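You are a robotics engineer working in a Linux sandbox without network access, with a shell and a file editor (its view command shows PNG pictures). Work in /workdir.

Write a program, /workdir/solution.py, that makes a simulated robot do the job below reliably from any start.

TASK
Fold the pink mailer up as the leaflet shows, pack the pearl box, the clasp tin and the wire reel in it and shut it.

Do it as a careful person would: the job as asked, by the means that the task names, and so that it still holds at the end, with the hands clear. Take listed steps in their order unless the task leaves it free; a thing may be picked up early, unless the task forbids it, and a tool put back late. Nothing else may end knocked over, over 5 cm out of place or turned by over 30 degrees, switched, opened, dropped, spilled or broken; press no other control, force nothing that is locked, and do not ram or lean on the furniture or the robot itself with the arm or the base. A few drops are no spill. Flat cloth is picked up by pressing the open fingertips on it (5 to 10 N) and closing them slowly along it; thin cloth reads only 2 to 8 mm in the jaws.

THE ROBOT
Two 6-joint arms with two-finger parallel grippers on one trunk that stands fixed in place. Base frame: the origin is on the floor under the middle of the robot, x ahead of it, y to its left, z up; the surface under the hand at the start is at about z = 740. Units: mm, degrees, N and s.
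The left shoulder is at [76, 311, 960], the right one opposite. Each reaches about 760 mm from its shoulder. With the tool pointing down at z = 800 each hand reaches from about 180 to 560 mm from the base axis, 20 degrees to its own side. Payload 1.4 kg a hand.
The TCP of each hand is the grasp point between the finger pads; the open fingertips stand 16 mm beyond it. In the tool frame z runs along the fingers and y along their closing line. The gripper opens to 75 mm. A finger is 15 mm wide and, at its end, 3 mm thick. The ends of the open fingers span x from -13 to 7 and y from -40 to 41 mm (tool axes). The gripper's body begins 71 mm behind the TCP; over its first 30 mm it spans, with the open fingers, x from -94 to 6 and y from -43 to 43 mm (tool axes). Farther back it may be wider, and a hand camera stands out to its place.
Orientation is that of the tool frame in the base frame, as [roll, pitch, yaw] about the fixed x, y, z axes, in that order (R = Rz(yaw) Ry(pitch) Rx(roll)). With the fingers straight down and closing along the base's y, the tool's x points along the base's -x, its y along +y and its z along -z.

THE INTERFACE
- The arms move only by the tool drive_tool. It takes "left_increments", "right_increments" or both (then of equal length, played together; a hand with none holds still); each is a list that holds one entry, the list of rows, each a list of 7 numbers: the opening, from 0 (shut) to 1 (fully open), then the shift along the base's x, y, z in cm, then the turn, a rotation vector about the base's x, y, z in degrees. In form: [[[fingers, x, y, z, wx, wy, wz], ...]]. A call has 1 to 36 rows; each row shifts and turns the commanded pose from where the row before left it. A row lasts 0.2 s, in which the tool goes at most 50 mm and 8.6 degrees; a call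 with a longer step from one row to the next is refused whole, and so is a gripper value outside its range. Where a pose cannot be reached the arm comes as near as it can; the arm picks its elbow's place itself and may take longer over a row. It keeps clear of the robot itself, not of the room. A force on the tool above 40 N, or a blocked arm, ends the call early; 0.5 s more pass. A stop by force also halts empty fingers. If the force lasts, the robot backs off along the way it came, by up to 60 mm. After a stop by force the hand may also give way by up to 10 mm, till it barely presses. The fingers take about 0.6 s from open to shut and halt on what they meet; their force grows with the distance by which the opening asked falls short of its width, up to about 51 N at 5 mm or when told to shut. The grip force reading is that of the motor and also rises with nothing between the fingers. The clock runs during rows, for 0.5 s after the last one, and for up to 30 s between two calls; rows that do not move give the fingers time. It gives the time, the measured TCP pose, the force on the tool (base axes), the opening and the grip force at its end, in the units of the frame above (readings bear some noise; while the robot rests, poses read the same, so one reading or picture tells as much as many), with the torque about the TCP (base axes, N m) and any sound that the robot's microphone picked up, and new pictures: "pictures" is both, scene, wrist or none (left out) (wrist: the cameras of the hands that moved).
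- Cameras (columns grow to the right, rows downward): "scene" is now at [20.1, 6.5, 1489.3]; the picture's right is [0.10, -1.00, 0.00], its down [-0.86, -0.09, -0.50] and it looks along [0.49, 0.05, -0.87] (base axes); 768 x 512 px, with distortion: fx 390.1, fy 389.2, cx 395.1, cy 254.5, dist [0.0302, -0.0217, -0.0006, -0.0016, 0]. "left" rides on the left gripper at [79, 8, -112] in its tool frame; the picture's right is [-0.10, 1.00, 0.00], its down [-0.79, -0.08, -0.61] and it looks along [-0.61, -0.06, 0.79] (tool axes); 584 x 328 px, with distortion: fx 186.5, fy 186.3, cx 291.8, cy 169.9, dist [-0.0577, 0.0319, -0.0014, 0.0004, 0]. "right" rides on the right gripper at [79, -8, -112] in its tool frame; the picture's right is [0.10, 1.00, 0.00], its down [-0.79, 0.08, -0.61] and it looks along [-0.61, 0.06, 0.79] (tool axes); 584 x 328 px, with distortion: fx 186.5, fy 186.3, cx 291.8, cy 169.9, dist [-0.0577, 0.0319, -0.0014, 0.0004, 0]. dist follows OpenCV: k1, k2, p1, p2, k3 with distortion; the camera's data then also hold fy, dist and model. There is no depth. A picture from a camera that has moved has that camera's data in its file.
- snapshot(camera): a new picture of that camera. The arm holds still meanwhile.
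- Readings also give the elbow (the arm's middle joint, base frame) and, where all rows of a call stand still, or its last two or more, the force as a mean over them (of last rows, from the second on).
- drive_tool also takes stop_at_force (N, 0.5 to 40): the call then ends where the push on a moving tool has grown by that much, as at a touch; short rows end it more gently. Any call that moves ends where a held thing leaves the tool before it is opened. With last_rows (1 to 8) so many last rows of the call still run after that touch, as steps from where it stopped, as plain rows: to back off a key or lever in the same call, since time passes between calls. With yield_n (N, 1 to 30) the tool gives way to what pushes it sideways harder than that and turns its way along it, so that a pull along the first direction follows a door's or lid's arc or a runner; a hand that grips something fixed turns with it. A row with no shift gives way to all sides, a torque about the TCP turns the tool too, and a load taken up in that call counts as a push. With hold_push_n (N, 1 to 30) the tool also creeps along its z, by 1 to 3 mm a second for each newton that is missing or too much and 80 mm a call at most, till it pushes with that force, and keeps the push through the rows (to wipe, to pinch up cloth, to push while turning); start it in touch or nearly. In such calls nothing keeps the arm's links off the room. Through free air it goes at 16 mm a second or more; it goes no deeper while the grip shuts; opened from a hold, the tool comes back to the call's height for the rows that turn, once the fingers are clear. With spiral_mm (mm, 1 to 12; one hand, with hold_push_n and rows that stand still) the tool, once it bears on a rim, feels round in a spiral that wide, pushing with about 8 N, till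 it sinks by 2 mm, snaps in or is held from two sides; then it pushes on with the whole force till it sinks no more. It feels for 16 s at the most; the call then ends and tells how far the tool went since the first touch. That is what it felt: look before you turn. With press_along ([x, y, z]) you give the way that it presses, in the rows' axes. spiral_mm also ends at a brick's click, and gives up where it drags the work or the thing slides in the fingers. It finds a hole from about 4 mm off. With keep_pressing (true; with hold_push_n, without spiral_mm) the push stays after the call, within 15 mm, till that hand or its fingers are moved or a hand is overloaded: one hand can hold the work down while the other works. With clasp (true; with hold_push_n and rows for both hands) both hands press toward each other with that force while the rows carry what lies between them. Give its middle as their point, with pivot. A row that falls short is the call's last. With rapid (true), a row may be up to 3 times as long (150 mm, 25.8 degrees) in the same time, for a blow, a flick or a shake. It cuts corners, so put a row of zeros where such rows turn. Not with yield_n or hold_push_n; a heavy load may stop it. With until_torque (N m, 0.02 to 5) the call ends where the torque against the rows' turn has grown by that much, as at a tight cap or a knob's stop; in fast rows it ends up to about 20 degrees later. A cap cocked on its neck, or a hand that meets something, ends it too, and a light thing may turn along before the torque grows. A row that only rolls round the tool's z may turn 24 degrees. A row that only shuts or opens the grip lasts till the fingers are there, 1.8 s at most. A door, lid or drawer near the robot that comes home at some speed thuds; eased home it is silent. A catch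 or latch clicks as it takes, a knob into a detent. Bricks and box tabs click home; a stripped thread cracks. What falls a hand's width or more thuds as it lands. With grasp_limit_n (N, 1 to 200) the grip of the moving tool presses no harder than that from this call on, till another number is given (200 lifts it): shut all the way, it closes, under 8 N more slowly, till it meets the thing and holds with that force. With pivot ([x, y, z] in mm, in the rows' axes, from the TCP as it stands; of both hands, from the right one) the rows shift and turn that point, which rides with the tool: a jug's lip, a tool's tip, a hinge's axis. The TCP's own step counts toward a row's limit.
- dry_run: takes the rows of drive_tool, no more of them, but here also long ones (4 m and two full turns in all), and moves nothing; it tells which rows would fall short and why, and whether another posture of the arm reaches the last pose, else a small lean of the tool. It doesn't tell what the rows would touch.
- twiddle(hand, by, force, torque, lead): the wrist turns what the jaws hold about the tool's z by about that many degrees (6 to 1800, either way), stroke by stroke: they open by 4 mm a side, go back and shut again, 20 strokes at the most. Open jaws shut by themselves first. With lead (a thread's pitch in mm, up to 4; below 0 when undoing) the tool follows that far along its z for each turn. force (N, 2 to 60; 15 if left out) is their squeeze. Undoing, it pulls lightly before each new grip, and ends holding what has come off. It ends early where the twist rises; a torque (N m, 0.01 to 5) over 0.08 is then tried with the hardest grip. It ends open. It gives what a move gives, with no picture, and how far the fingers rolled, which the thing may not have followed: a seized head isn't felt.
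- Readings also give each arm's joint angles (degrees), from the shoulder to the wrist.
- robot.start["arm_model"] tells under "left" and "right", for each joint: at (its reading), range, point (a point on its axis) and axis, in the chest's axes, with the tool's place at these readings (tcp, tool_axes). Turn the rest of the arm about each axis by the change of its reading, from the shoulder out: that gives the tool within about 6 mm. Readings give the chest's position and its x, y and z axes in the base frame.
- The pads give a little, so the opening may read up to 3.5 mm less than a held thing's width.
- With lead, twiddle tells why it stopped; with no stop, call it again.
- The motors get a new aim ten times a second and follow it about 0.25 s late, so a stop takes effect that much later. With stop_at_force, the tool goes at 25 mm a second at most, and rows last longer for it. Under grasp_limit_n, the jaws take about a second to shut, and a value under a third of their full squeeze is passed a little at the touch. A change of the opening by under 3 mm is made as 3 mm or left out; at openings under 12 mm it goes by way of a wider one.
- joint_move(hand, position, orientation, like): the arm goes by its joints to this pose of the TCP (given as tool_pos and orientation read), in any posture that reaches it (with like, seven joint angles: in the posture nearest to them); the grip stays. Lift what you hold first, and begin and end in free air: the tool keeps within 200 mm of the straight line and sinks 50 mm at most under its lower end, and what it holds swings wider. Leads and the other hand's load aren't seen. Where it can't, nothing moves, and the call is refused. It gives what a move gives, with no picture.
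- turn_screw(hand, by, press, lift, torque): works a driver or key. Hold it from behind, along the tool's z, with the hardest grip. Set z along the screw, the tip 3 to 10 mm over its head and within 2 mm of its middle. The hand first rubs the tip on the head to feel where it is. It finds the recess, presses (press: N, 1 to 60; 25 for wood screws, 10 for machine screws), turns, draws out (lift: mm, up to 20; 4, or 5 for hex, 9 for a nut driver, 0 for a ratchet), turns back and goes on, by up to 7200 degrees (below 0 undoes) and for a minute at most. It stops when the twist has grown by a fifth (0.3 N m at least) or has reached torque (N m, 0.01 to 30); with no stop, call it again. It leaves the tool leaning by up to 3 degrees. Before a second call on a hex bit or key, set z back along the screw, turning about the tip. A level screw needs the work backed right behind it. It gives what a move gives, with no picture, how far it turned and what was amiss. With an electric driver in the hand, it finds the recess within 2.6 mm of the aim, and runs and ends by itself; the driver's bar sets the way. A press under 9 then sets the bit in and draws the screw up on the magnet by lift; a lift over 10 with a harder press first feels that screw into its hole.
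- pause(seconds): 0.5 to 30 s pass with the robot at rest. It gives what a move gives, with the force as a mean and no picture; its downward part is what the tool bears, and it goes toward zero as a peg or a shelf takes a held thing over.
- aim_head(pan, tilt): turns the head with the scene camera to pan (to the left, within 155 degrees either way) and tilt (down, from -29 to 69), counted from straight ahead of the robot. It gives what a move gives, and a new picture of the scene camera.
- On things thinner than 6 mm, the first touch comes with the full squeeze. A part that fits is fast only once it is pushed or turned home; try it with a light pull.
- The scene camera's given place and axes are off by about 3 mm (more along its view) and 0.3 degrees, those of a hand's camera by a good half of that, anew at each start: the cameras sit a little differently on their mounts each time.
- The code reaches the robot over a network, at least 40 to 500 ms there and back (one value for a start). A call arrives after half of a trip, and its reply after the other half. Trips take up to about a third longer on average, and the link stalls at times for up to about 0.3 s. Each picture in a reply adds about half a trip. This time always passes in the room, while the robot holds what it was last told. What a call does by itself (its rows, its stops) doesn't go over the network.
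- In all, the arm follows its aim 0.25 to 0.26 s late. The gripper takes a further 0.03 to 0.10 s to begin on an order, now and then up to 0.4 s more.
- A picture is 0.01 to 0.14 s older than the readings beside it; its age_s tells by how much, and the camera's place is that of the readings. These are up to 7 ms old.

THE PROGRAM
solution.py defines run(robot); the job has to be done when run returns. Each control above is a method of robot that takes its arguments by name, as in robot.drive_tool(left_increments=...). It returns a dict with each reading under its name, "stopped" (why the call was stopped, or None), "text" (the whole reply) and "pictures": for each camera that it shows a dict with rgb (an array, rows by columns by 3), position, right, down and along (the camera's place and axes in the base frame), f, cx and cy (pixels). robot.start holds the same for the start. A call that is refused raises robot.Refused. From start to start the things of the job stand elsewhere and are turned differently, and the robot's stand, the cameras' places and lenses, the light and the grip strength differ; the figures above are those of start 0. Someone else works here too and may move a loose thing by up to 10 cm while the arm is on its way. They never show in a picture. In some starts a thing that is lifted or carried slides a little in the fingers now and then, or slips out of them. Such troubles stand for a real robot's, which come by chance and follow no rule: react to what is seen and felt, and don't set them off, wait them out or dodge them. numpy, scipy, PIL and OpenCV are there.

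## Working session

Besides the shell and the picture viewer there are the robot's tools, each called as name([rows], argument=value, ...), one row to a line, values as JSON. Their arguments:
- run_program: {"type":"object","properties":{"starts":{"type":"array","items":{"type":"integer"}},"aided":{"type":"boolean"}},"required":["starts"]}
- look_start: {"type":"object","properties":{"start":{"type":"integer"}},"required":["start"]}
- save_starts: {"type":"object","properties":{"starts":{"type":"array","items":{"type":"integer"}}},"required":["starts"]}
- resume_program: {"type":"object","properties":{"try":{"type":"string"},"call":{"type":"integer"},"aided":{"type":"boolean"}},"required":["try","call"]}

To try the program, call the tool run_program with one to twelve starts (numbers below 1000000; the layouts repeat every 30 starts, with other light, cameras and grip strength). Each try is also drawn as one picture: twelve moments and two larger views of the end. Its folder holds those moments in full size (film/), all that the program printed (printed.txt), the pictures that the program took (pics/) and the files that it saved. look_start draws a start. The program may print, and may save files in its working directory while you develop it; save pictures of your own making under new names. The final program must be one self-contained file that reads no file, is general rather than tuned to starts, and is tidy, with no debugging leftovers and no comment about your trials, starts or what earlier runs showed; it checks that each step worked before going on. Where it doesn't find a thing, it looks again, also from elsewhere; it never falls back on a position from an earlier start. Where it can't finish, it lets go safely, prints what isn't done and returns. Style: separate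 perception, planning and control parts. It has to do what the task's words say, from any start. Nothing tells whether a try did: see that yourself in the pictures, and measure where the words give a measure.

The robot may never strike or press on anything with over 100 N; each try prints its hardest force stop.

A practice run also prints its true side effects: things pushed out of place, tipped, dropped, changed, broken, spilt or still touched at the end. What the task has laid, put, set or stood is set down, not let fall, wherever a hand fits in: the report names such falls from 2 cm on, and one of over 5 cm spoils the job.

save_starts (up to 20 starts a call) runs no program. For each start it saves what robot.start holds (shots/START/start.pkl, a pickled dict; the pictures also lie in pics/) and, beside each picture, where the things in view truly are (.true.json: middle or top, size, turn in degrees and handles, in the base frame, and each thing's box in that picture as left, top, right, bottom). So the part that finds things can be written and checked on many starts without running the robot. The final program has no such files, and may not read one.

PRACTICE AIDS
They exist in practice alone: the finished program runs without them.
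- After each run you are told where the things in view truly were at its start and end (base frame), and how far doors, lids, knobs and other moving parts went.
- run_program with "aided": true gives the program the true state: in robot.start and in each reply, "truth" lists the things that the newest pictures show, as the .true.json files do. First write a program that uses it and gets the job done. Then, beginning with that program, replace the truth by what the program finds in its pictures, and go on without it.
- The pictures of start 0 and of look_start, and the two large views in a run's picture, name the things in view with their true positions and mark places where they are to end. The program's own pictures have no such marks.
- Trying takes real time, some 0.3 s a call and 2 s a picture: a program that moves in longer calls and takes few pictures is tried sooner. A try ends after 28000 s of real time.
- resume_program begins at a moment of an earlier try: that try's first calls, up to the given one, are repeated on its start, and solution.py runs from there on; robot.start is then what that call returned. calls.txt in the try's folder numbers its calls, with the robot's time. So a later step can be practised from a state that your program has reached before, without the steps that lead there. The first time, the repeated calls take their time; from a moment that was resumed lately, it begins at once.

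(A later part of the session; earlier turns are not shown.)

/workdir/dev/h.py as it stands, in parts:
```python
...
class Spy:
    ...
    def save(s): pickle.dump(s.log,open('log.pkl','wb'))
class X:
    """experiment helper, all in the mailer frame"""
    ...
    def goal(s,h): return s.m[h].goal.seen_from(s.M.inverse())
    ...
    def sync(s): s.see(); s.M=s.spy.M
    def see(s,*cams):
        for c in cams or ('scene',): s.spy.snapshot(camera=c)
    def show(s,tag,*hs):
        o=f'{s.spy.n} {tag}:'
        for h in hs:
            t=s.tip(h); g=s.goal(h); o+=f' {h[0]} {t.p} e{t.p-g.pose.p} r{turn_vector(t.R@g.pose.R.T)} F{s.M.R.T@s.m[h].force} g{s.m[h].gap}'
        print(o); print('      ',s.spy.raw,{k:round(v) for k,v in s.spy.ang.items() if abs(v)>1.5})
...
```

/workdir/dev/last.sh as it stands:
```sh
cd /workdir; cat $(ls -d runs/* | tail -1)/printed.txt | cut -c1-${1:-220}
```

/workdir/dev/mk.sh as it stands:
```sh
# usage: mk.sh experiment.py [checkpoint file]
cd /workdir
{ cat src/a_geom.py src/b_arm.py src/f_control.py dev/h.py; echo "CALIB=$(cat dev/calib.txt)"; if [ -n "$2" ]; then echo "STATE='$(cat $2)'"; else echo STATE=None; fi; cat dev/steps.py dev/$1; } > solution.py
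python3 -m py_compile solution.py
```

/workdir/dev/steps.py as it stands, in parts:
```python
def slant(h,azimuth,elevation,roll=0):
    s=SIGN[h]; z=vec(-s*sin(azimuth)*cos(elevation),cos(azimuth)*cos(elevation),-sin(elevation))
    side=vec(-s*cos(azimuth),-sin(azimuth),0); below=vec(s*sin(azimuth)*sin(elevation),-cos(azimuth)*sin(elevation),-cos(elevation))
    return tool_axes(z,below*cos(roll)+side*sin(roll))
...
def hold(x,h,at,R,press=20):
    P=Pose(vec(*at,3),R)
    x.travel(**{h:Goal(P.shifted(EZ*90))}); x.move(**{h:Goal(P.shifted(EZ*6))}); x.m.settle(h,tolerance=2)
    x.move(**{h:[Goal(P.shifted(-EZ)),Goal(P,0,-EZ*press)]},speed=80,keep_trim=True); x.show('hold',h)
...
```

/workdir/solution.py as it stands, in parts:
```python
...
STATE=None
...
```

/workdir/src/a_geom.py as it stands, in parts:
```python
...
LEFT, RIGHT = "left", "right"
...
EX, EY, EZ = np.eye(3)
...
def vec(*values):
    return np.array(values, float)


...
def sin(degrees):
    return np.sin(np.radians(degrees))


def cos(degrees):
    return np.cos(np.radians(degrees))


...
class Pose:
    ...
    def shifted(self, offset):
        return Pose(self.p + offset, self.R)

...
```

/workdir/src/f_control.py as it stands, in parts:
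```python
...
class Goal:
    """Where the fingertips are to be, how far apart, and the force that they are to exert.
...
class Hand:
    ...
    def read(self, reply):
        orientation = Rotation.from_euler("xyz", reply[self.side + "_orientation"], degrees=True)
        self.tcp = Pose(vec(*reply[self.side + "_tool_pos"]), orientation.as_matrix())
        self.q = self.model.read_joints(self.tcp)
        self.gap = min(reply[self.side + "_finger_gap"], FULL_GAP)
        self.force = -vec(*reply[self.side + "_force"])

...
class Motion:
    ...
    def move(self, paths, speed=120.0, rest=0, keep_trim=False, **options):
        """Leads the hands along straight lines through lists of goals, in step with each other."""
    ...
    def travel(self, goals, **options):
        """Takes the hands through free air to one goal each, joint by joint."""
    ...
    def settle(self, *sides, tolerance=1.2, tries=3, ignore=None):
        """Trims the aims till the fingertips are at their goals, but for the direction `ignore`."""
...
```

run_program(starts=[8], aided=true)

```text
start 8: the program ran to its end; ended at 104 s after 40 calls; force stops 0; side effects: none; picture: runs/019_start8/film.png
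truly, at the start (base frame, mm): pink mailer middle [394.0, -21.0, 741.0], turned -88.0 degrees; pearl box middle [666.0, 266.0, 748.0], turned 91.0 degrees; pink mailer inside top [398.0, -21.0, 743.0], turned -88.0 degrees; clasp tin middle [423.0, 296.0, 748.0], turned 148.0 degrees; wire reel middle [491.0, -398.0, 748.0], turned 29.0 degrees; pink mailer right wall top middle [400.0, -186.0, 741.0], turned to 0.0 degrees (shut 90.0, open 0.0); pink mailer right outer wall middle [399.0, -151.0, 741.0], turned to -0.0 degrees (shut 90.0, open 0.0); pink mailer right front ear middle [312.0, -144.0, 741.0], turned to -0.0 degrees (shut 90.0, open 0.0); pink mailer right inner wall middle [402.0, -220.0, 741.0], turned to 0.0 degrees (shut 90.0, open 0.0); pink mailer left front ear middle [303.0, 95.0, 741.0], turned to -0.0 degrees (shut 90.0, open 0.0); pink mailer left outer wall middle [389.0, 109.0, 741.0], turned to -0.0 degrees (shut 90.0, open 0.0); pink mailer left wall top middle [387.0, 144.0, 741.0], turned to 0.0 degrees (shut 90.0, open 0.0); pink mailer right back ear middle [485.0, -138.0, 741.0], turned to 0.0 degrees (shut 90.0, open 0.0); pink mailer left inner wall middle [386.0, 178.0, 741.0], turned to 0.0 degrees (shut 90.0, open 0.0); pink mailer front wall middle [306.0, -25.0, 741.0], turned to 0.0 degrees (shut 90.0, open 0.0); pink mailer left back ear middle [476.0, 102.0, 741.0], turned to 0.0 degrees (shut 90.0, open 0.0)
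truly, at the end (base frame, mm): pink mailer middle [375.0, -25.0, 742.0], turned -86.0 degrees; pearl box middle [666.0, 266.0, 748.0], turned 91.0 degrees; pink mailer inside top [379.0, -25.0, 743.0], turned -86.0 degrees; clasp tin middle [423.0, 296.0, 748.0], turned 148.0 degrees; wire reel middle [491.0, -398.0, 748.0], turned 29.0 degrees; pink mailer right inner wall middle [389.0, -222.0, 750.0], turned to 16.2 degrees (shut 90.0, open 0.0); pink mailer left inner wall middle [362.0, 173.0, 750.0], turned to 17.0 degrees (shut 90.0, open 0.0); pink mailer right wall top middle [386.0, -189.0, 742.0], turned to -0.3 degrees (shut 90.0, open 0.0); pink mailer right front ear middle [297.0, -150.0, 742.0], turned to 0.1 degrees (shut 90.0, open 0.0); pink mailer right outer wall middle [384.0, -155.0, 742.0], turned to 0.0 degrees (shut 90.0, open 0.0); pink mailer left wall top middle [364.0, 140.0, 742.0], turned to -1.4 degrees (shut 90.0, open 0.0); pink mailer left outer wall middle [366.0, 105.0, 742.0], turned to 0.1 degrees (shut 90.0, open 0.0); pink mailer left front ear middle [281.0, 89.0, 742.0], turned to 0.3 degrees (shut 90.0, open 0.0); pink mailer right back ear middle [470.0, -139.0, 742.0], turned to 0.0 degrees (shut 90.0, open 0.0); pink mailer left back ear middle [453.0, 101.0, 742.0], turned to 0.2 degrees (shut 90.0, open 0.0); pink mailer front wall middle [288.0, -31.0, 742.0], turned to 0.9 degrees (shut 90.0, open 0.0)
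truly, parts that move: pink mailer right wall top turns from 90 (shut) to 0 (open) degrees: 0 at the start, -1.5 to 0.7 on the way, -0.3 at the end; pink mailer right outer wall turns from 90 (shut) to 0 (open) degrees: -0 at the start, -0.1 to 0.1 on the way, 0 at the end; pink mailer right front ear turns from 90 (shut) to 0 (open) degrees: -0 at the start, -0 to 0.1 on the way, 0.1 at the end; pink mailer right inner wall turns from 90 (shut) to 0 (open) degrees: 0 at the start, 0 to 48.4 on the way, 16.2 at the end; pink mailer left front ear turns from 90 (shut) to 0 (open) degrees: -0 at the start, -0 to 0.3 on the way, 0.3 at the end; pink mailer left outer wall turns from 90 (shut) to 0 (open) degrees: -0 at the start, -0.1 to 0.2 on the way, 0.1 at the end; pink mailer left wall top turns from 90 (shut) to 0 (open) degrees: 0 at the start, -1.4 to 0.3 on the way, -1.4 at the end; pink mailer right back ear turns from 90 (shut) to 0 (open) degrees: 0 at the start, 0 to 0.1 on the way, 0 at the end
02.9   2.9   3. ] e[0.4 2.9 3. ] r[ 0.7 -1.2  0.1] F[  3.    0.7 -18.4] g68.9
       ([394.0, -21.0, 741.0], -88.0, 0) {}
9 shut 10.8: r [206.3   3.1   3. ] e[3.8 3.1 3. ] r[ 0.6 -1.1 -0.5] F[ -1.6   1.2 -18.7] g51.7
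       ([394.0, -25.0, 742.0], -88.0, 0) {}
10 lift 10.3: r [193.9   1.9  28.3] e[-2.8 -1.2  2.8] r[ 0.1  1.8 -1.3] F[  1.2   3.2 -18.9] g51.7
       ([394.0, -25.0, 742.0], -88.0, 0) {'innerR': 48}
11 off: r [179.2 -22.5  74.2] e[ 0.8 -1.6 -1.7] r[-0.4  0.   0. ] F[ 1.9 -2.3  1.7] g61.4
       ([392.0, -25.0, 742.0], -87.0, 0) {'innerR': 15}
17 touch: r [ 47.6 -94.5   2.1] e[-2.4 -3.   2.1] r[-1.3  0.6  0.4] F[ -2.2  -0.7 -19.9] g70.2
       ([392.0, -25.0, 741.0], -87.0, 0) {'innerR': 15}
18 shut 11.0: r [ 47.3 -93.4   2.4] e[-2.7 -1.9  2.4] r[-1.1  0.8  0.4] F[ -3.1   1.4 -21.1] g60.7
       ([390.0, -26.0, 742.0], -87.0, 0) {'innerR': 16}
19 lift 0.1: r [ 46.1 -83.6  17.5] e[-1.2  2.3 -7.4] r[0.8 0.5 0.5] F[ -2.8  -0.3 -14. ] g38.5
       ([384.0, -25.0, 742.0], -88.0, 0) {'innerR': 16}
20 off: r [ 73.4 -79.8  70.7] e[-0.1 -3.1 -4.2] r[-0.8 -0.1 -0. ] F[ 0.9 -1.9  1.7] g48.6
       ([369.0, -26.0, 742.0], -89.0, 0) {'innerR': 16}
27 touch: r [104.5  91.8   2.9] e[-3.5 -0.7  2.9] r[0.1 0.5 0.1] F[ -2.4  -1.7 -20.1] g64.5
       ([370.0, -26.0, 742.0], -89.0, 0) {'innerR': 16}
28 shut 8.1: r [103.5  94.3   2.1] e[-4.5  1.8  2.1] r[0.8 0.9 0.1] F[ -2.1  -1.3 -19.7] g54.6
       ([371.0, -27.0, 742.0], -88.0, 0) {'innerR': 16}
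29 lift 0.0: r [104.   72.4   7.7] e[  0.5 -10.8 -19. ] r[-4.7  0.5  1. ] F[ -0.4   1.8 -11.7] g7.0
       ([374.0, -28.0, 742.0], -87.0, 0) {'innerR': 16}
30 off: r [117.   62.7  78.8] e[1.3 1.5 0.3] r[ 0.1 -0.4  0.1] F[ 1.5 -2.5  1.1] g16.9
       ([375.0, -29.0, 741.0], -86.0, 0) {'innerR': 16}
35 touch: l [-202.8    0.8    3.3] e[-0.3  0.8  3.3] r[ 0.4  1.3 -0. ] F[ -0.5   5.4 -25.3] g69.1
       ([375.0, -29.0, 741.0], -86.0, 0) {'innerR': 16}
36 shut 7.7: l [-203.2    1.3    3.2] e[-0.7  1.3  3.2] r[0.5 1.3 0.1] F[  0.5   5.  -25.2] g60.5
       ([375.0, -25.0, 742.0], -86.0, 0) {'innerR': 16}
37 lift 18.2: l [-193.3    0.2   30.4] e[-1.2 -1.1  1.2] r[-0.1 -0.   0.4] F[ -0.4   3.  -18.1] g51.7
       ([375.0, -25.0, 742.0], -86.0, 0) {'innerR': 16, 'innerL': 51}
38 off: l [-179.6  -20.6   74.6] e[-4.6  2.1 -3.4] r[ 0.3  1.1 -0.2] F[-0.2 -0.8  0.5] g61.4
       ([375.0, -25.0, 742.0], -86.0, 0) {'innerR': 16, 'innerL': 17}
40 end:
       ([375.0, -25.0, 742.0], -86.0, 0) {'innerR': 16, 'innerL': 17}
CKPT pinched 40
```

```bash
cd /workdir; sh dev/last.sh 250 | head -24
```

```text
8 touch: r [202.9   2.9   3. ] e[0.4 2.9 3. ] r[ 0.7 -1.2  0.1] F[  3.    0.7 -18.4] g68.9
       ([394.0, -21.0, 741.0], -88.0, 0) {}
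9 shut 10.8: r [206.3   3.1   3. ] e[3.8 3.1 3. ] r[ 0.6 -1.1 -0.5] F[ -1.6   1.2 -18.7] g51.7
       ([394.0, -25.0, 742.0], -88.0, 0) {}
10 lift 10.3: r [193.9   1.9  28.3] e[-2.8 -1.2  2.8] r[ 0.1  1.8 -1.3] F[  1.2   3.2 -18.9] g51.7
       ([394.0, -25.0, 742.0], -88.0, 0) {'innerR': 48}
11 off: r [179.2 -22.5  74.2] e[ 0.8 -1.6 -1.7] r[-0.4  0.   0. ] F[ 1.9 -2.3  1.7] g61.4
       ([392.0, -25.0, 742.0], -87.0, 0) {'innerR': 15}
17 touch: r [ 47.6 -94.5   2.1] e[-2.4 -3.   2.1] r[-1.3  0.6  0.4] F[ -2.2  -0.7 -19.9] g70.2
       ([392.0, -25.0, 741.0], -87.0, 0) {'innerR': 15}
18 shut 11.0: r [ 47.3 -93.4   2.4] e[-2.7 -1.9  2.4] r[-1.1  0.8  0.4] F[ -3.1   1.4 -21.1] g60.7
       ([390.0, -26.0, 742.0], -87.0, 0) {'innerR': 16}
19 lift 0.1: r [ 46.1 -83.6  17.5] e[-1.2  2.3 -7.4] r[0.8 0.5 0.5] F[ -2.8  -0.3 -14. ] g38.5
       ([384.0, -25.0, 742.0], -88.0, 0) {'innerR': 16}
20 off: r [ 73.4 -79.8  70.7] e[-0.1 -3.1 -4.2] r[-0.8 -0.1 -0. ] F[ 0.9 -1.9  1.7] g48.6
       ([369.0, -26.0, 742.0], -89.0, 0) {'innerR': 16}
27 touch: r [104.5  91.8   2.9] e[-3.5 -0.7  2.9] r[0.1 0.5 0.1] F[ -2.4  -1.7 -20.1] g64.5
       ([370.0, -26.0, 742.0], -89.0, 0) {'innerR': 16}
28 shut 8.1: r [103.5  94.3   2.1] e[-4.5  1.8  2.1] r[0.8 0.9 0.1] F[ -2.1  -1.3 -19.7] g54.6
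       ([371.0, -27.0, 742.0], -88.0, 0) {'innerR': 16}
29 lift 0.0: r [104.   72.4   7.7] e[  0.5 -10.8 -19. ] r[-4.7  0.5  1. ] F[ -0.4   1.8 -11.7] g7.0
       ([374.0, -28.0, 742.0], -87.0, 0) {'innerR': 16}
30 off: r [117.   62.7  78.8] e[1.3 1.5 0.3] r[ 0.1 -0.4  0.1] F[ 1.5 -2.5  1.1] g16.9
       ([375.0, -29.0, 741.0], -86.0, 0) {'innerR': 16}
```

```bash
cd /workdir; cat >> dev/steps.py <<'E'
def arc(hinge,out,up,r,a,R,torque=0,lift=4.5,gap=0):
    """tip behind a flap at angle a"""
    d=out*cos(a)+up*sin(a); n=-out*sin(a)+up*cos(a)
    return Goal(Pose(hinge+d*r-n*lift,R),gap,n*torque/r)
E
cat > dev/e10.py <<'E'
def run(robot):
    x=X(robot,8,STATE)
    try:
        x.sync()
        hold(x,LEFT,(90,0),slant(LEFT,70,55),20)
        R=slant(RIGHT,90,35,90); H=vec(168.1,0,1.5)
        x.travel(right=Goal(Pose(vec(250,0,50),R))); x.move(right=Goal(Pose(vec(240,0,4),R))); x.m.settle(RIGHT); x.show('pre',RIGHT)
        x.move(right=Goal(Pose(vec(215,0,4),R)),keep_trim=True); x.see(); x.show('under',RIGHT)
        a=10
        for top in (60,90,120,150):
            x.move(right=[arc(H,EX,EZ,45,b,R,160*min(1,(b-a)/25)) for b in np.arange(a+10,top+1,10)],speed=80); x.see(); x.show(f'top {top}',RIGHT,LEFT)
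            x.move(right=[arc(H,EX,EZ,45,b,R,0) for b in np.arange(top-10,top-61,-10) if b>=10],speed=80); x.see(); x.show(f'back {top}',RIGHT); a=max(10,top-60)
        x.move(right=x.goal(RIGHT).__class__(x.goal(RIGHT).pose.shifted(vec(30,0,30)))); x.spy.pause(seconds=20); x.see(); x.show('later')
    finally: x.spy.save()
E
sh dev/mk.sh e10.py runs/019_start8/ck_pinched.txt
```

```text
(no output)
```

resume_program(try="019_start8", call=40, aided=true)

```text
start 8: the program ran to its end; ended at 163 s after 30 calls; force stops 0; side effects: mailer is still touched; mailer right inner is still touched; picture: runs/020_start8/film.png
truly, at the start (base frame, mm): pink mailer middle [394.0, -21.0, 741.0], turned -88.0 degrees; pearl box middle [666.0, 266.0, 748.0], turned 91.0 degrees; pink mailer inside top [398.0, -21.0, 743.0], turned -88.0 degrees; clasp tin middle [423.0, 296.0, 748.0], turned 148.0 degrees; wire reel middle [491.0, -398.0, 748.0], turned 29.0 degrees; pink mailer right wall top middle [400.0, -186.0, 741.0], turned to 0.0 degrees (shut 90.0, open 0.0); pink mailer right outer wall middle [399.0, -151.0, 741.0], turned to -0.0 degrees (shut 90.0, open 0.0); pink mailer right front ear middle [312.0, -144.0, 741.0], turned to -0.0 degrees (shut 90.0, open 0.0); pink mailer right inner wall middle [402.0, -220.0, 741.0], turned to 0.0 degrees (shut 90.0, open 0.0); pink mailer left front ear middle [303.0, 95.0, 741.0], turned to -0.0 degrees (shut 90.0, open 0.0); pink mailer left outer wall middle [389.0, 109.0, 741.0], turned to -0.0 degrees (shut 90.0, open 0.0); pink mailer left wall top middle [387.0, 144.0, 741.0], turned to 0.0 degrees (shut 90.0, open 0.0); pink mailer right back ear middle [485.0, -138.0, 741.0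], turned to 0.0 degrees (shut 90.0, open 0.0); pink mailer left inner wall middle [386.0, 178.0, 741.0], turned to 0.0 degrees (shut 90.0, open 0.0); pink mailer front wall middle [306.0, -25.0, 741.0], turned to 0.0 degrees (shut 90.0, open 0.0); pink mailer left back ear middle [476.0, 102.0, 741.0], turned to 0.0 degrees (shut 90.0, open 0.0)
truly, at the end (base frame, mm): pink mailer middle [375.0, -24.0, 741.0], turned -86.0 degrees; pearl box middle [666.0, 266.0, 748.0], turned 91.0 degrees; pink mailer inside top [379.0, -24.0, 743.0], turned -86.0 degrees; clasp tin middle [423.0, 296.0, 748.0], turned 148.0 degrees; wire reel middle [491.0, -398.0, 748.0], turned 29.0 degrees; pink mailer right inner wall middle [388.0, -206.0, 793.0], turned to 24.4 degrees (shut 90.0, open 0.0); pink mailer right outer wall middle [384.0, -151.0, 754.0], turned to 22.9 degrees (shut 90.0, open 0.0); pink mailer right wall top middle [387.0, -183.0, 768.0], turned to 2.6 degrees (shut 90.0, open 0.0); pink mailer right front ear middle [297.0, -150.0, 742.0], turned to 0.1 degrees (shut 90.0, open 0.0); pink mailer right back ear middle [470.0, -137.0, 742.0], turned to 0.1 degrees (shut 90.0, open 0.0); pink mailer front wall middle [287.0, -30.0, 742.0], turned to 1.0 degrees (shut 90.0, open 0.0); pink mailer back wall middle [463.0, -17.0, 742.0], turned to 0.0 degrees (shut 90.0, open 0.0); pink mailer right lid wing middle [557.0, -121.0, 742.0], turned to -0.0 degrees (shut 90.0, open 0.0); pink mailer lid middle [549.0, -11.0, 742.0], turned to -0.0 degrees (shut 90.0, open 0.0); pink mailer left outer wall middle [365.0, 106.0, 742.0], turned to 0.2 degrees (shut 90.0, open 0.0); pink mailer left front ear middle [280.0, 89.0, 742.0], turned to 0.3 degrees (shut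 90.0, open 0.0)
truly, parts that move: pink mailer right wall top turns from 90 (shut) to 0 (open) degrees: 0 at the start, -1.5 to 9.2 on the way, 2.6 at the end; pink mailer right outer wall turns from 90 (shut) to 0 (open) degrees: -0 at the start, -0.1 to 33.9 on the way, 22.9 at the end; pink mailer right front ear turns from 90 (shut) to 0 (open) degrees: -0 at the start, -0 to 0.1 on the way, 0.1 at the end; pink mailer right inner wall turns from 90 (shut) to 0 (open) degrees: 0 at the start, 0 to 48.4 on the way, 24.4 at the end; pink mailer left front ear turns from 90 (shut) to 0 (open) degrees: -0 at the start, -0 to 0.3 on the way, 0.3 at the end; pink mailer left outer wall turns from 90 (shut) to 0 (open) degrees: -0 at the start, -0.1 to 0.2 on the way, 0.2 at the end; pink mailer left wall top turns from 90 (shut) to 0 (open) degrees: 0 at the start, -1.4 to 0.3 on the way, -1.4 at the end; pink mailer right back ear turns from 90 (shut) to 0 (open) degrees: 0 at the start, 0 to 0.1 on the way, 0.1 at the end
44 hold: l [90.6  0.3  6.1] e[0.6 0.3 3.1] r[-0.2  0.  -0.1] F[  2.9   2.3 -22.4] g0.0
       ([375.0, -25.0, 741.0], -86.0, 0) {'innerR': 16, 'innerL': 17}
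49 pre: r [240.7   2.3   4.6] e[0.7 2.3 0.6] r[-0.4  0.1 -0.3] F[-1.6 -1.2 -0.3] g0.0
       ([375.0, -25.0, 741.0], -86.0, 0) {'innerR': 16, 'innerL': 17}
51 under: r [221.9   4.    3.9] e[ 6.9  4.  -0.1] r[ 0.1 -0.3 -0.8] F[-4.3 -0.8 -2.1] g0.0
       ([375.0, -25.0, 741.0], -86.0, 0) {'innerR': 16, 'innerL': 17}
53 top 60: r [186.4  -0.5  45.9] e[-8.1 -0.5  7.7] r[-1.1  2.2 -0.9] F[-2.3 -0.7  1.1] g0.0 l [89.3 -1.2  4.5] e[-0.7 -1.2  1.5] r[-0.5  0.3 -0.1] F[  1.    1.2 -22.7] g0.0
       ([375.0, -25.0, 741.0], -86.0, 0) {'topR': 8, 'outerR': 14, 'innerR': 35, 'innerL': 17}
55 back 60: r [212.2   1.2   5.4] e[-1.   1.2  0.5] r[ 0.1  0.2 -0.2] F[ 1.8  1.6 -0.3] g0.0
       ([375.0, -25.0, 741.0], -86.0, 0) {'innerR': 22, 'innerL': 17}
57 top 90: r [169.1   0.5  47.8] e[-3.5  0.5  1.3] r[-0.6  0.9 -0.1] F[-4.  -0.6 -0.7] g0.0 l [89.3 -1.2  4.4] e[-0.7 -1.2  1.4] r[-0.5  0.3 -0.1] F[  2.3   1.7 -23.9] g0.0
       ([375.0, -25.0, 741.0], -86.0, 0) {'topR': 9, 'outerR': 24, 'innerR': 37, 'innerL': 17}
59 back 90: r [208.3   1.8  20.6] e[-1.   1.8  0.5] r[0.2 0.2 0.1] F[ 2.1  2.4 -1.7] g0.0
       ([375.0, -25.0, 741.0], -86.0, 0) {'outerR': 8, 'innerR': 22, 'innerL': 17}
61 top 120: r [157.    0.5  39.3] e[ 7.5  0.5 -3.4] r[-0.3 -1.  -0.6] F[-9.1 -1.1 -3.5] g0.0 l [89.1 -1.2  4.4] e[-0.9 -1.2  1.4] r[-0.6  0.4 -0.2] F[  0.8   1.8 -23.3] g0.0
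       ([375.0, -25.0, 741.0], -86.0, 0) {'topR': 3, 'outerR': 34, 'innerR': 22, 'innerL': 17}
63 back 120: r [194.4   1.   38.1] e[-0.1  1.  -0.1] r[ 0.1 -0.   0.1] F[ 1.5  1.3 -0.4] g0.0
       ([375.0, -25.0, 741.0], -86.0, 0) {'topR': 2, 'outerR': 16, 'innerR': 23, 'innerL': 17}
65 top 150: r [145.6  -0.6  20.1] e[14.2 -0.6 -7.8] r[ 0.  -3.6  0.2] F[-9.1  3.5 -4.8] g0.0 l [88.2 -1.2  4.2] e[-1.8 -1.2  1.2] r[-0.6  0.5 -0.1] F[  2.3   0.7 -23.9] g0.0
       ([375.0, -24.0, 741.0], -86.0, 0) {'topR': 3, 'outerR': 30, 'innerR': 26, 'innerL': 17}
67 back 150: r [173.9   1.   42.8] e[ 1.3  1.  -3.7] r[ 0.1 -1.1  0.4] F[ 1.7  3.3 -0.9] g0.0
       ([375.0, -24.0, 741.0], -86.0, 0) {'topR': 3, 'outerR': 25, 'innerR': 24, 'innerL': 17}
70 later:
       ([375.0, -24.0, 741.0], -86.0, 0) {'topR': 3, 'outerR': 23, 'innerR': 24, 'innerL': 17}
```

```bash
cd /workdir; sh dev/last.sh 250 | head -8
```

```text
44 hold: l [90.6  0.3  6.1] e[0.6 0.3 3.1] r[-0.2  0.  -0.1] F[  2.9   2.3 -22.4] g0.0
       ([375.0, -25.0, 741.0], -86.0, 0) {'innerR': 16, 'innerL': 17}
49 pre: r [240.7   2.3   4.6] e[0.7 2.3 0.6] r[-0.4  0.1 -0.3] F[-1.6 -1.2 -0.3] g0.0
       ([375.0, -25.0, 741.0], -86.0, 0) {'innerR': 16, 'innerL': 17}
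51 under: r [221.9   4.    3.9] e[ 6.9  4.  -0.1] r[ 0.1 -0.3 -0.8] F[-4.3 -0.8 -2.1] g0.0
       ([375.0, -25.0, 741.0], -86.0, 0) {'innerR': 16, 'innerL': 17}
53 top 60: r [186.4  -0.5  45.9] e[-8.1 -0.5  7.7] r[-1.1  2.2 -0.9] F[-2.3 -0.7  1.1] g0.0 l [89.3 -1.2  4.5] e[-0.7 -1.2  1.5] r[-0.5  0.3 -0.1] F[  1.    1.2 -22.7] g0.0
       ([375.0, -25.0, 741.0], -86.0, 0) {'topR': 8, 'outerR': 14, 'innerR': 35, 'innerL': 17}
```

```bash
cd /workdir; cat > dev/e10.py <<'E'
def run(robot):
    x=X(robot,8,STATE)
    try:
        x.sync()
        hold(x,LEFT,(-30,0),slant(LEFT,70,55),20)
        R=slant(RIGHT,90,35,90); H=vec(98.2,0,1.5)
        x.travel(right=Goal(Pose(vec(250,0,50),R))); x.move(right=Goal(Pose(vec(240,0,4),R))); x.m.settle(RIGHT); x.show('pre',RIGHT)
        x.move(right=[Goal(Pose(vec(222,0,4),R)),Goal(Pose(vec(205,0,20),R),0,vec(-1,0,1)),Goal(Pose(vec(150,0,12),R),0,vec(-2,0,2))],keep_trim=True); x.see(); x.show('under',RIGHT)
        a=20
        for top in (50,70,90,110,130,150):
            x.move(right=[arc(H,EX,EZ,50,b,R,170) for b in np.arange(a+10,top+1,10)],speed=80); x.see(); x.show(f'top {top}',RIGHT)
            x.move(right=[arc(H,EX,EZ,50,b,R,0) for b in np.arange(top-10,top-61,-10) if b>=10],speed=80); x.see(); x.show(f'back {top}',RIGHT); a=max(10,top-60)
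        x.spy.pause(seconds=20); x.see(); x.show('later')
    finally: x.spy.save()
E
sh dev/mk.sh e10.py runs/019_start8/ck_pinched.txt
```

```text
(no output)
```

resume_program(try="019_start8", call=40, aided=true)

```text
start 8: the program ran to its end; ended at 169 s after 37 calls; force stops 0; side effects: mailer is still touched; mailer right side is still touched; picture: runs/021_start8/film.png
truly, at the start (base frame, mm): pink mailer middle [394.0, -21.0, 741.0], turned -88.0 degrees; pearl box middle [666.0, 266.0, 748.0], turned 91.0 degrees; pink mailer inside top [398.0, -21.0, 743.0], turned -88.0 degrees; clasp tin middle [423.0, 296.0, 748.0], turned 148.0 degrees; wire reel middle [491.0, -398.0, 748.0], turned 29.0 degrees; pink mailer right wall top middle [400.0, -186.0, 741.0], turned to 0.0 degrees (shut 90.0, open 0.0); pink mailer right outer wall middle [399.0, -151.0, 741.0], turned to -0.0 degrees (shut 90.0, open 0.0); pink mailer right front ear middle [312.0, -144.0, 741.0], turned to -0.0 degrees (shut 90.0, open 0.0); pink mailer right inner wall middle [402.0, -220.0, 741.0], turned to 0.0 degrees (shut 90.0, open 0.0); pink mailer left front ear middle [303.0, 95.0, 741.0], turned to -0.0 degrees (shut 90.0, open 0.0); pink mailer left outer wall middle [389.0, 109.0, 741.0], turned to -0.0 degrees (shut 90.0, open 0.0); pink mailer left wall top middle [387.0, 144.0, 741.0], turned to 0.0 degrees (shut 90.0, open 0.0); pink mailer right back ear middle [485.0, -138.0, 741.0], turned to 0.0 degrees (shut 90.0, open 0.0); pink mailer left inner wall middle [386.0, 178.0, 741.0], turned to 0.0 degrees (shut 90.0, open 0.0); pink mailer front wall middle [306.0, -25.0, 741.0], turned to 0.0 degrees (shut 90.0, open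 0.0); pink mailer left back ear middle [476.0, 102.0, 741.0], turned to 0.0 degrees (shut 90.0, open 0.0)
truly, at the end (base frame, mm): pink mailer middle [375.0, -24.0, 741.0], turned -86.0 degrees; pearl box middle [666.0, 266.0, 748.0], turned 91.0 degrees; pink mailer inside top [379.0, -24.0, 743.0], turned -86.0 degrees; clasp tin middle [423.0, 296.0, 748.0], turned 148.0 degrees; wire reel middle [491.0, -398.0, 748.0], turned 29.0 degrees; pink mailer right wall top middle [382.0, -124.0, 808.0], turned to 0.7 degrees (shut 90.0, open 0.0); pink mailer right outer wall middle [382.0, -123.0, 773.0], turned to 88.8 degrees (shut 90.0, open 0.0); pink mailer right inner wall middle [381.0, -112.0, 840.0], turned to 21.5 degrees (shut 90.0, open 0.0); pink mailer front wall middle [288.0, -30.0, 742.0], turned to 1.0 degrees (shut 90.0, open 0.0); pink mailer left outer wall middle [366.0, 106.0, 742.0], turned to 0.1 degrees (shut 90.0, open 0.0); pink mailer back wall middle [463.0, -18.0, 741.0], turned to 0.0 degrees (shut 90.0, open 0.0); pink mailer right back ear middle [470.0, -138.0, 742.0], turned to 0.1 degrees (shut 90.0, open 0.0); pink mailer right front ear middle [297.0, -150.0, 742.0], turned to 0.1 degrees (shut 90.0, open 0.0); pink mailer left front ear middle [281.0, 89.0, 742.0], turned to 0.3 degrees (shut 90.0, open 0.0); pink mailer left back ear middle [453.0, 101.0, 742.0], turned to 0.1 degrees (shut 90.0, open 0.0); pink mailer left wall top middle [364.0, 140.0, 742.0], turned to -1.3 degrees (shut 90.0, open 0.0)
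truly, parts that move: pink mailer right wall top turns from 90 (shut) to 0 (open) degrees: 0 at the start, -0.3 to 5.4 on the way, 0.7 at the end; pink mailer right outer wall turns from 90 (shut) to 0 (open) degrees: -0 at the start, -0 to 140.4 on the way, 88.8 at the end; pink mailer right front ear turns from 90 (shut) to 0 (open) degrees: -0 at the start, -0 to 0.1 on the way, 0.1 at the end; pink mailer right inner wall turns from 90 (shut) to 0 (open) degrees: 0 at the start, 0 to 33.8 on the way, 21.5 at the end; pink mailer left front ear turns from 90 (shut) to 0 (open) degrees: -0 at the start, -0 to 0.3 on the way, 0.3 at the end; pink mailer left outer wall turns from 90 (shut) to 0 (open) degrees: -0 at the start, -0 to 0.2 on the way, 0.1 at the end; pink mailer left wall top turns from 90 (shut) to 0 (open) degrees: 0 at the start, -1.4 to 0 on the way, -1.3 at the end; pink mailer right back ear turns from 90 (shut) to 0 (open) degrees: 0 at the start, 0 to 0.1 on the way, 0.1 at the end
[ 0.4  0.8 -1.5] g0.0
       ([375.0, -25.0, 741.0], -86.0, 0) {'innerR': 16, 'innerL': 17}
51 under: r [152.6   6.8  13.5] e[2.6 6.8 1.5] r[ 1.   1.2 -0.5] F[-4.6 -1.   0.6] g0.0
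       ([375.0, -24.0, 741.0], -86.0, 0) {'topR': 5, 'outerR': 20, 'innerR': 29, 'innerL': 17}
53 top 50: r [129.6   4.1  42.4] e[-4.2  4.1  5.5] r[ 0.7  1.8 -0.4] F[-2.4 -2.6  1. ] g0.0
       ([375.0, -24.0, 741.0], -86.0, 0) {'outerR': 54, 'innerR': 21, 'innerL': 17}
55 back 50: r [150.4   2.7   7.8] e[2.2 2.7 2.1] r[ 0.5 -0.2 -0.7] F[-0.6  0.9 -3.6] g0.0
       ([375.0, -24.0, 741.0], -86.0, 0) {'topR': 5, 'outerR': 20, 'innerR': 34, 'innerL': 17}
57 top 70: r [114.1   0.4  50.1] e[-5.4  0.4  3.2] r[-0.   1.5  0. ] F[-1.8 -1.3  3.7] g0.0
       ([375.0, -24.0, 741.0], -86.0, 0) {'outerR': 74, 'innerR': 21, 'innerL': 17}
59 back 70: r [149.4   1.7  10. ] e[1.2 1.7 4.2] r[ 0.2 -0.3 -0.4] F[-0.2  2.3 -3.1] g0.0
       ([375.0, -24.0, 741.0], -86.0, 0) {'topR': 5, 'outerR': 22, 'innerR': 34, 'innerL': 17}
61 top 90: r [97.5 -1.1 54.5] e[-5.2 -1.1  3. ] r[-0.2  1.1  0.2] F[-2.  -1.8  0.7] g0.0
       ([375.0, -24.0, 741.0], -86.0, 0) {'outerR': 92, 'innerR': 21, 'innerL': 17}
63 back 90: r [142.    1.   23.6] e[-1.7  1.   0.9] r[ 0.3 -0.4  0.1] F[ 2.   2.5 -1.4] g0.0
       ([375.0, -24.0, 741.0], -86.0, 0) {'outerR': 44, 'innerR': 21, 'innerL': 17}
65 top 110: r [82.9 -1.6 48.5] e[-2.5 -1.6 -1.5] r[-0.4  0.5  0.1] F[-2.3 -0.5  0.1] g0.0
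       ([375.0, -24.0, 741.0], -86.0, 0) {'outerR': 110, 'innerR': 21, 'innerL': 17}
67 back 110: r [133.3   2.   36.8] e[-0.5  2.  -0.1] r[ 0.2 -0.2 -0.2] F[ 1.2  1.4 -1.5] g0.0
       ([375.0, -24.0, 741.0], -86.0, 0) {'outerR': 53, 'innerR': 21, 'innerL': 17}
69 top 130: r [69.4 -1.6 38.8] e[-0.1 -1.6 -3.9] r[-0.4 -0.8  0.1] F[-1.7 -2.9 -0.2] g0.0
       ([375.0, -24.0, 741.0], -86.0, 0) {'outerR': 129, 'innerR': 21, 'innerL': 17}
71 back 130: r [120.2   0.8  45.5] e[ 0.7  0.8 -1.5] r[-0.  -0.1 -0. ] F[ 0.8  2.9 -1. ] g0.0
       ([375.0, -24.0, 741.0], -86.0, 0) {'outerR': 68, 'innerR': 21, 'innerL': 17}
73 top 150: r [60.7 -2.7 33.5] e[ 3.6 -2.7  3.1] r[-1.5 -0.3 -0.3] F[-7.9  0.8 -7.2] g0.0
       ([375.0, -24.0, 741.0], -86.0, 0) {'outerR': 140, 'innerR': 21, 'innerL': 17}
75 back 150: r [102.3  -2.2  49.5] e[-0.4 -2.2 -2. ] r[-0.6 -0.2 -0. ] F[-0.1 -1.   1.5] g0.0
       ([375.0, -24.0, 741.0], -86.0, 0) {'outerR': 89, 'innerR': 22, 'innerL': 17}
77 later:
       ([375.0, -24.0, 741.0], -86.0, 0) {'outerR': 89, 'innerR': 22, 'innerL': 17}
```

```bash
cd /workdir; cat > dev/e10.py <<'E'
def run(robot):
    x=X(robot,8,STATE)
    try:
        x.sync()
        hold(x,LEFT,(-30,0),slant(LEFT,70,55),20)
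        R=slant(RIGHT,90,35,90); H=vec(98.2,0,1.5)
        x.travel(right=Goal(Pose(vec(250,0,50),R))); x.move(right=Goal(Pose(vec(240,0,4),R))); x.m.settle(RIGHT)
        x.move(right=[Goal(Pose(vec(222,0,4),R)),Goal(Pose(vec(205,0,20),R),0,vec(-1,0,1)),Goal(Pose(vec(150,0,12),R),0,vec(-2,0,2))],keep_trim=True)
        a=20
        for top,wait in ((90,0),(90,0),(90,25),(115,0),(142,0),(142,25),(142,0)):
            x.move(right=[arc(H,EX,EZ,50,b,R,170) for b in np.linspace(a+10,top,8)],speed=120); x.see(); t=x.spy.ang['outerR']
            if wait: x.spy.pause(seconds=wait)
            x.move(right=[arc(H,EX,EZ,50,b,R,0) for b in np.linspace(top-10,35,8)]+[arc(H,EX,EZ,90,32,R,0)],speed=120); x.see(); print(top,wait,t,'->',x.spy.ang['outerR'],x.spy.ang['innerR']); a=25
        x.spy.pause(seconds=30); x.see(); print('later',x.spy.ang['outerR'])
    finally: x.spy.save()
E
sh dev/mk.sh e10.py runs/019_start8/ck_pinched.txt
```

```text
(no output)
```

resume_program(try="019_start8", call=40, aided=true)

```text
start 8: the program ran to its end; ended at 244 s after 41 calls; force stops 1, the hardest at 40 N; side effects: mailer is still touched; picture: runs/022_start8/film.png
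truly, at the start (base frame, mm): pink mailer middle [394.0, -21.0, 741.0], turned -88.0 degrees; pearl box middle [666.0, 266.0, 748.0], turned 91.0 degrees; pink mailer inside top [398.0, -21.0, 743.0], turned -88.0 degrees; clasp tin middle [423.0, 296.0, 748.0], turned 148.0 degrees; wire reel middle [491.0, -398.0, 748.0], turned 29.0 degrees; pink mailer right wall top middle [400.0, -186.0, 741.0], turned to 0.0 degrees (shut 90.0, open 0.0); pink mailer right outer wall middle [399.0, -151.0, 741.0], turned to -0.0 degrees (shut 90.0, open 0.0); pink mailer right front ear middle [312.0, -144.0, 741.0], turned to -0.0 degrees (shut 90.0, open 0.0); pink mailer right inner wall middle [402.0, -220.0, 741.0], turned to 0.0 degrees (shut 90.0, open 0.0); pink mailer left front ear middle [303.0, 95.0, 741.0], turned to -0.0 degrees (shut 90.0, open 0.0); pink mailer left outer wall middle [389.0, 109.0, 741.0], turned to -0.0 degrees (shut 90.0, open 0.0); pink mailer left wall top middle [387.0, 144.0, 741.0], turned to 0.0 degrees (shut 90.0, open 0.0); pink mailer right back ear middle [485.0, -138.0, 741.0], turned to 0.0 degrees (shut 90.0, open 0.0); pink mailer left inner wall middle [386.0, 178.0, 741.0], turned to 0.0 degrees (shut 90.0, open 0.0); pink mailer front wall middle [306.0, -25.0, 741.0], turned to 0.0 degrees (shut 90.0, open 0.0); pink mailer left back ear middle [476.0, 102.0, 741.0], turned to 0.0 degrees (shut 90.0, open 0.0)
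truly, at the end (base frame, mm): pink mailer middle [370.0, 64.0, 741.0], turned -88.0 degrees; pearl box middle [666.0, 266.0, 748.0], turned 91.0 degrees; pink mailer inside top [374.0, 64.0, 743.0], turned -88.0 degrees; clasp tin middle [423.0, 296.0, 748.0], turned 148.0 degrees; wire reel middle [491.0, -398.0, 748.0], turned 29.0 degrees; pink mailer right outer wall middle [374.0, -63.0, 755.0], turned to 25.3 degrees (shut 90.0, open 0.0); pink mailer right inner wall middle [375.0, -118.0, 795.0], turned to 21.7 degrees (shut 90.0, open 0.0); pink mailer front wall middle [282.0, 62.0, 742.0], turned to 1.2 degrees (shut 90.0, open 0.0); pink mailer back wall middle [458.0, 67.0, 741.0], turned to 0.0 degrees (shut 90.0, open 0.0); pink mailer right wall top middle [375.0, -94.0, 770.0], turned to 1.3 degrees (shut 90.0, open 0.0); pink mailer right front ear middle [287.0, -58.0, 742.0], turned to 0.1 degrees (shut 90.0, open 0.0); pink mailer right back ear middle [460.0, -53.0, 742.0], turned to 0.1 degrees (shut 90.0, open 0.0); pink mailer left outer wall middle [367.0, 194.0, 742.0], turned to 0.7 degrees (shut 90.0, open 0.0); pink mailer lid middle [545.0, 69.0, 742.0], turned to 0.0 degrees (shut 90.0, open 0.0); pink mailer right lid wing middle [548.0, -41.0, 742.0], turned to 0.0 degrees (shut 90.0, open 0.0); pink mailer left front ear middle [280.0, 182.0, 743.0], turned to 0.8 degrees (shut 90.0, open 0.0)
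truly, parts that move: pink mailer right wall top turns from 90 (shut) to 0 (open) degrees: 0 at the start, -0.3 to 4.4 on the way, 1.3 at the end; pink mailer right outer wall turns from 90 (shut) to 0 (open) degrees: -0 at the start, -0 to 57.2 on the way, 25.3 at the end; pink mailer right front ear turns from 90 (shut) to 0 (open) degrees: -0 at the start, -0 to 0.2 on the way, 0.1 at the end; pink mailer right inner wall turns from 90 (shut) to 0 (open) degrees: 0 at the start, 0 to 29.3 on the way, 21.7 at the end; pink mailer left front ear turns from 90 (shut) to 0 (open) degrees: -0 at the start, -0 to 1.1 on the way, 0.8 at the end; pink mailer left outer wall turns from 90 (shut) to 0 (open) degrees: -0 at the start, -0 to 1.8 on the way, 0.7 at the end; pink mailer left wall top turns from 90 (shut) to 0 (open) degrees: 0 at the start, -1.4 to 0 on the way, -0.9 at the end; pink mailer right back ear turns from 90 (shut) to 0 (open) degrees: 0 at the start, 0 to 0.1 on the way, 0.1 at the end
44 hold: l [-31.4  -1.5   3.9] e[-1.4 -1.5  0.9] r[-0.7  0.3  0.2] F[  2.5   1.5 -24. ] g0.0
       ([375.0, -25.0, 741.0], -86.0, 0) {'innerR': 16, 'innerL': 17}
   ! 49 stopped in row 5 (left hand): the force on the tool passed its limit at 40 N (the readings are from after the stop); the commanded pose is now the measured one
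90 0 57.2 -> 25.3 20.9
90 0 36.8 -> 25.4 21.0
90 25 35.5 -> 25.3 21.7
115 0 43.0 -> 25.3 21.7
142 0 37.9 -> 25.3 21.7
142 25 33.8 -> 25.3 20.9
142 0 35.5 -> 25.3 21.7
later 25.3
```

```bash
cd /workdir; sed -i 's/slant(LEFT,70,55),20)/slant(LEFT,70,55),16)/; s/speed=120/speed=70/g' dev/e10.py; sh dev/mk.sh e10.py runs/019_start8/ck_pinched.txt
```

```text
(no output)
```

resume_program(try="019_start8", call=40, aided=true)

```text
start 8: the program ran to its end; ended at 246 s after 41 calls; force stops 0; side effects: mailer is still touched; picture: runs/023_start8/film.png
truly, at the start (base frame, mm): pink mailer middle [394.0, -21.0, 741.0], turned -88.0 degrees; pearl box middle [666.0, 266.0, 748.0], turned 91.0 degrees; pink mailer inside top [398.0, -21.0, 743.0], turned -88.0 degrees; clasp tin middle [423.0, 296.0, 748.0], turned 148.0 degrees; wire reel middle [491.0, -398.0, 748.0], turned 29.0 degrees; pink mailer right wall top middle [400.0, -186.0, 741.0], turned to 0.0 degrees (shut 90.0, open 0.0); pink mailer right outer wall middle [399.0, -151.0, 741.0], turned to -0.0 degrees (shut 90.0, open 0.0); pink mailer right front ear middle [312.0, -144.0, 741.0], turned to -0.0 degrees (shut 90.0, open 0.0); pink mailer right inner wall middle [402.0, -220.0, 741.0], turned to 0.0 degrees (shut 90.0, open 0.0); pink mailer left front ear middle [303.0, 95.0, 741.0], turned to -0.0 degrees (shut 90.0, open 0.0); pink mailer left outer wall middle [389.0, 109.0, 741.0], turned to -0.0 degrees (shut 90.0, open 0.0); pink mailer left wall top middle [387.0, 144.0, 741.0], turned to 0.0 degrees (shut 90.0, open 0.0); pink mailer right back ear middle [485.0, -138.0, 741.0], turned to 0.0 degrees (shut 90.0, open 0.0); pink mailer left inner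 wall middle [386.0, 178.0, 741.0], turned to 0.0 degrees (shut 90.0, open 0.0); pink mailer front wall middle [306.0, -25.0, 741.0], turned to 0.0 degrees (shut 90.0, open 0.0); pink mailer left back ear middle [476.0, 102.0, 741.0], turned to 0.0 degrees (shut 90.0, open 0.0)
truly, at the end (base frame, mm): pink mailer middle [376.0, -23.0, 741.0], turned -86.0 degrees; pearl box middle [666.0, 266.0, 748.0], turned 91.0 degrees; pink mailer inside top [380.0, -23.0, 743.0], turned -86.0 degrees; clasp tin middle [423.0, 296.0, 748.0], turned 148.0 degrees; wire reel middle [491.0, -398.0, 748.0], turned 29.0 degrees; pink mailer right wall top middle [383.0, -129.0, 808.0], turned to 0.7 degrees (shut 90.0, open 0.0); pink mailer right outer wall middle [383.0, -125.0, 773.0], turned to 82.8 degrees (shut 90.0, open 0.0); pink mailer front wall middle [288.0, -29.0, 742.0], turned to 1.1 degrees (shut 90.0, open 0.0); pink mailer left outer wall middle [366.0, 107.0, 742.0], turned to 0.2 degrees (shut 90.0, open 0.0); pink mailer back wall middle [464.0, -17.0, 741.0], turned to 0.0 degrees (shut 90.0, open 0.0); pink mailer right inner wall middle [383.0, -122.0, 841.0], turned to 20.7 degrees (shut 90.0, open 0.0); pink mailer left front ear middle [281.0, 91.0, 742.0], turned to 0.3 degrees (shut 90.0, open 0.0); pink mailer right back ear middle [471.0, -136.0, 742.0], turned to 0.1 degrees (shut 90.0, open 0.0); pink mailer left back ear middle [454.0, 103.0, 742.0], turned to 0.2 degrees (shut 90.0, open 0.0); pink mailer right front ear middle [298.0, -149.0, 742.0], turned to 0.1 degrees (shut 90.0, open 0.0); pink mailer left wall top middle [364.0, 141.0, 742.0], turned to -1.2 degrees (shut 90.0, open 0.0)
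truly, parts that move: pink mailer right wall top turns from 90 (shut) to 0 (open) degrees: 0 at the start, -0.3 to 6.2 on the way, 0.7 at the end; pink mailer right outer wall turns from 90 (shut) to 0 (open) degrees: -0 at the start, -0 to 139.7 on the way, 82.8 at the end; pink mailer right front ear turns from 90 (shut) to 0 (open) degrees: -0 at the start, -0 to 0.1 on the way, 0.1 at the end; pink mailer right inner wall turns from 90 (shut) to 0 (open) degrees: 0 at the start, 0 to 31.1 on the way, 20.7 at the end; pink mailer left front ear turns from 90 (shut) to 0 (open) degrees: -0 at the start, -0 to 0.3 on the way, 0.3 at the end; pink mailer left outer wall turns from 90 (shut) to 0 (open) degrees: -0 at the start, -0 to 0.3 on the way, 0.2 at the end; pink mailer left wall top turns from 90 (shut) to 0 (open) degrees: 0 at the start, -1.4 to 0 on the way, -1.2 at the end; pink mailer right back ear turns from 90 (shut) to 0 (open) degrees: 0 at the start, 0 to 0.1 on the way, 0.1 at the end
44 hold: l [-29.5  -0.2   5.4] e[ 0.5 -0.2  2.4] r[-0.1 -0.1  0.1] F[  2.3   0.6 -20.3] g0.0
       ([375.0, -25.0, 741.0], -86.0, 0) {'innerR': 16, 'innerL': 17}
90 0 87.9 -> 41.2 21.1
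90 0 91.2 -> 44.7 20.9
90 25 91.2 -> 51.5 20.8
115 0 114.8 -> 57.2 20.8
142 0 139.3 -> 70.6 20.8
142 25 139.0 -> 82.7 20.8
142 0 139.7 -> 82.8 20.8
later 82.8
```

```bash
cd /workdir; python3 - <<'E'
s=open('dev/e10.py').read()
s=s.replace("((90,0),(90,0),(90,25),(115,0),(142,0),(142,25),(142,0))","((142,0),(142,5),(142,10),(142,20),(142,60),(142,180))")
s=s.replace("            if wait: x.spy.pause(seconds=wait)\n","            for k in range(0,wait,30): x.spy.pause(seconds=min(30,wait))\n")
open('dev/e10.py','w').write(s)
E
sh dev/mk.sh e10.py runs/019_start8/ck_pinched.txt
```

```text
(no output)
```

resume_program(try="019_start8", call=40, aided=true)

```text
start 8: the program ran to its end; ended at 471 s after 46 calls; force stops 0; side effects: mailer is still touched; picture: runs/024_start8/film.png
truly, at the start (base frame, mm): pink mailer middle [394.0, -21.0, 741.0], turned -88.0 degrees; pearl box middle [666.0, 266.0, 748.0], turned 91.0 degrees; pink mailer inside top [398.0, -21.0, 743.0], turned -88.0 degrees; clasp tin middle [423.0, 296.0, 748.0], turned 148.0 degrees; wire reel middle [491.0, -398.0, 748.0], turned 29.0 degrees; pink mailer right wall top middle [400.0, -186.0, 741.0], turned to 0.0 degrees (shut 90.0, open 0.0); pink mailer right outer wall middle [399.0, -151.0, 741.0], turned to -0.0 degrees (shut 90.0, open 0.0); pink mailer right front ear middle [312.0, -144.0, 741.0], turned to -0.0 degrees (shut 90.0, open 0.0); pink mailer right inner wall middle [402.0, -220.0, 741.0], turned to 0.0 degrees (shut 90.0, open 0.0); pink mailer left front ear middle [303.0, 95.0, 741.0], turned to -0.0 degrees (shut 90.0, open 0.0); pink mailer left outer wall middle [389.0, 109.0, 741.0], turned to -0.0 degrees (shut 90.0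, open 0.0); pink mailer left wall top middle [387.0, 144.0, 741.0], turned to 0.0 degrees (shut 90.0, open 0.0); pink mailer right back ear middle [485.0, -138.0, 741.0], turned to 0.0 degrees (shut 90.0, open 0.0); pink mailer left inner wall middle [386.0, 178.0, 741.0], turned to 0.0 degrees (shut 90.0, open 0.0); pink mailer front wall middle [306.0, -25.0, 741.0], turned to 0.0 degrees (shut 90.0, open 0.0); pink mailer left back ear middle [476.0, 102.0, 741.0], turned to 0.0 degrees (shut 90.0, open 0.0)
truly, at the end (base frame, mm): pink mailer middle [376.0, -22.0, 741.0], turned -86.0 degrees; pearl box middle [666.0, 266.0, 748.0], turned 91.0 degrees; pink mailer inside top [380.0, -22.0, 743.0], turned -86.0 degrees; clasp tin middle [423.0, 296.0, 748.0], turned 148.0 degrees; wire reel middle [491.0, -398.0, 748.0], turned 29.0 degrees; pink mailer right wall top middle [384.0, -128.0, 808.0], turned to 0.7 degrees (shut 90.0, open 0.0); pink mailer right outer wall middle [383.0, -124.0, 773.0], turned to 83.1 degrees (shut 90.0, open 0.0); pink mailer front wall middle [289.0, -29.0, 742.0], turned to 1.0 degrees (shut 90.0, open 0.0); pink mailer left outer wall middle [367.0, 107.0, 742.0], turned to 0.1 degrees (shut 90.0, open 0.0); pink mailer back wall middle [464.0, -16.0, 741.0], turned to 0.0 degrees (shut 90.0, open 0.0); pink mailer right inner wall middle [383.0, -121.0, 841.0], turned to 20.8 degrees (shut 90.0, open 0.0); pink mailer left front ear middle [281.0, 91.0, 742.0], turned to 0.2 degrees (shut 90.0, open 0.0); pink mailer right back ear middle [471.0, -136.0, 742.0], turned to 0.0 degrees (shut 90.0, open 0.0); pink mailer right front ear middle [298.0, -148.0, 742.0], turned to 0.0 degrees (shut 90.0, open 0.0); pink mailer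 left back ear middle [454.0, 103.0, 742.0], turned to 0.1 degrees (shut 90.0, open 0.0); pink mailer left wall top middle [365.0, 142.0, 742.0], turned to -1.0 degrees (shut 90.0, open 0.0)
truly, parts that move: pink mailer right wall top turns from 90 (shut) to 0 (open) degrees: 0 at the start, -0.3 to 6.2 on the way, 0.7 at the end; pink mailer right outer wall turns from 90 (shut) to 0 (open) degrees: -0 at the start, -0 to 139.8 on the way, 83.1 at the end; pink mailer right front ear turns from 90 (shut) to 0 (open) degrees: -0 at the start, -0 to 0.1 on the way, 0 at the end; pink mailer right inner wall turns from 90 (shut) to 0 (open) degrees: 0 at the start, 0 to 31.1 on the way, 20.8 at the end; pink mailer left front ear turns from 90 (shut) to 0 (open) degrees: -0 at the start, -0 to 0.3 on the way, 0.2 at the end; pink mailer left outer wall turns from 90 (shut) to 0 (open) degrees: -0 at the start, -0 to 0.3 on the way, 0.1 at the end; pink mailer left wall top turns from 90 (shut) to 0 (open) degrees: 0 at the start, -1.4 to 0 on the way, -1 at the end; pink mailer right back ear turns from 90 (shut) to 0 (open) degrees: 0 at the start, 0 to 0.1 on the way, 0 at the end
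44 hold: l [-29.5  -0.2   5.4] e[ 0.5 -0.2  2.4] r[-0.1 -0.1  0.1] F[  2.3   0.6 -20.3] g0.0
       ([375.0, -25.0, 741.0], -86.0, 0) {'innerR': 16, 'innerL': 17}
142 0 138.6 -> 70.2 20.9
142 5 139.5 -> 81.7 20.9
142 10 139.3 -> 82.7 20.9
142 20 139.5 -> 83.1 20.9
142 60 139.8 -> 83.1 20.9
142 180 139.6 -> 83.1 20.8
later 83.1
```

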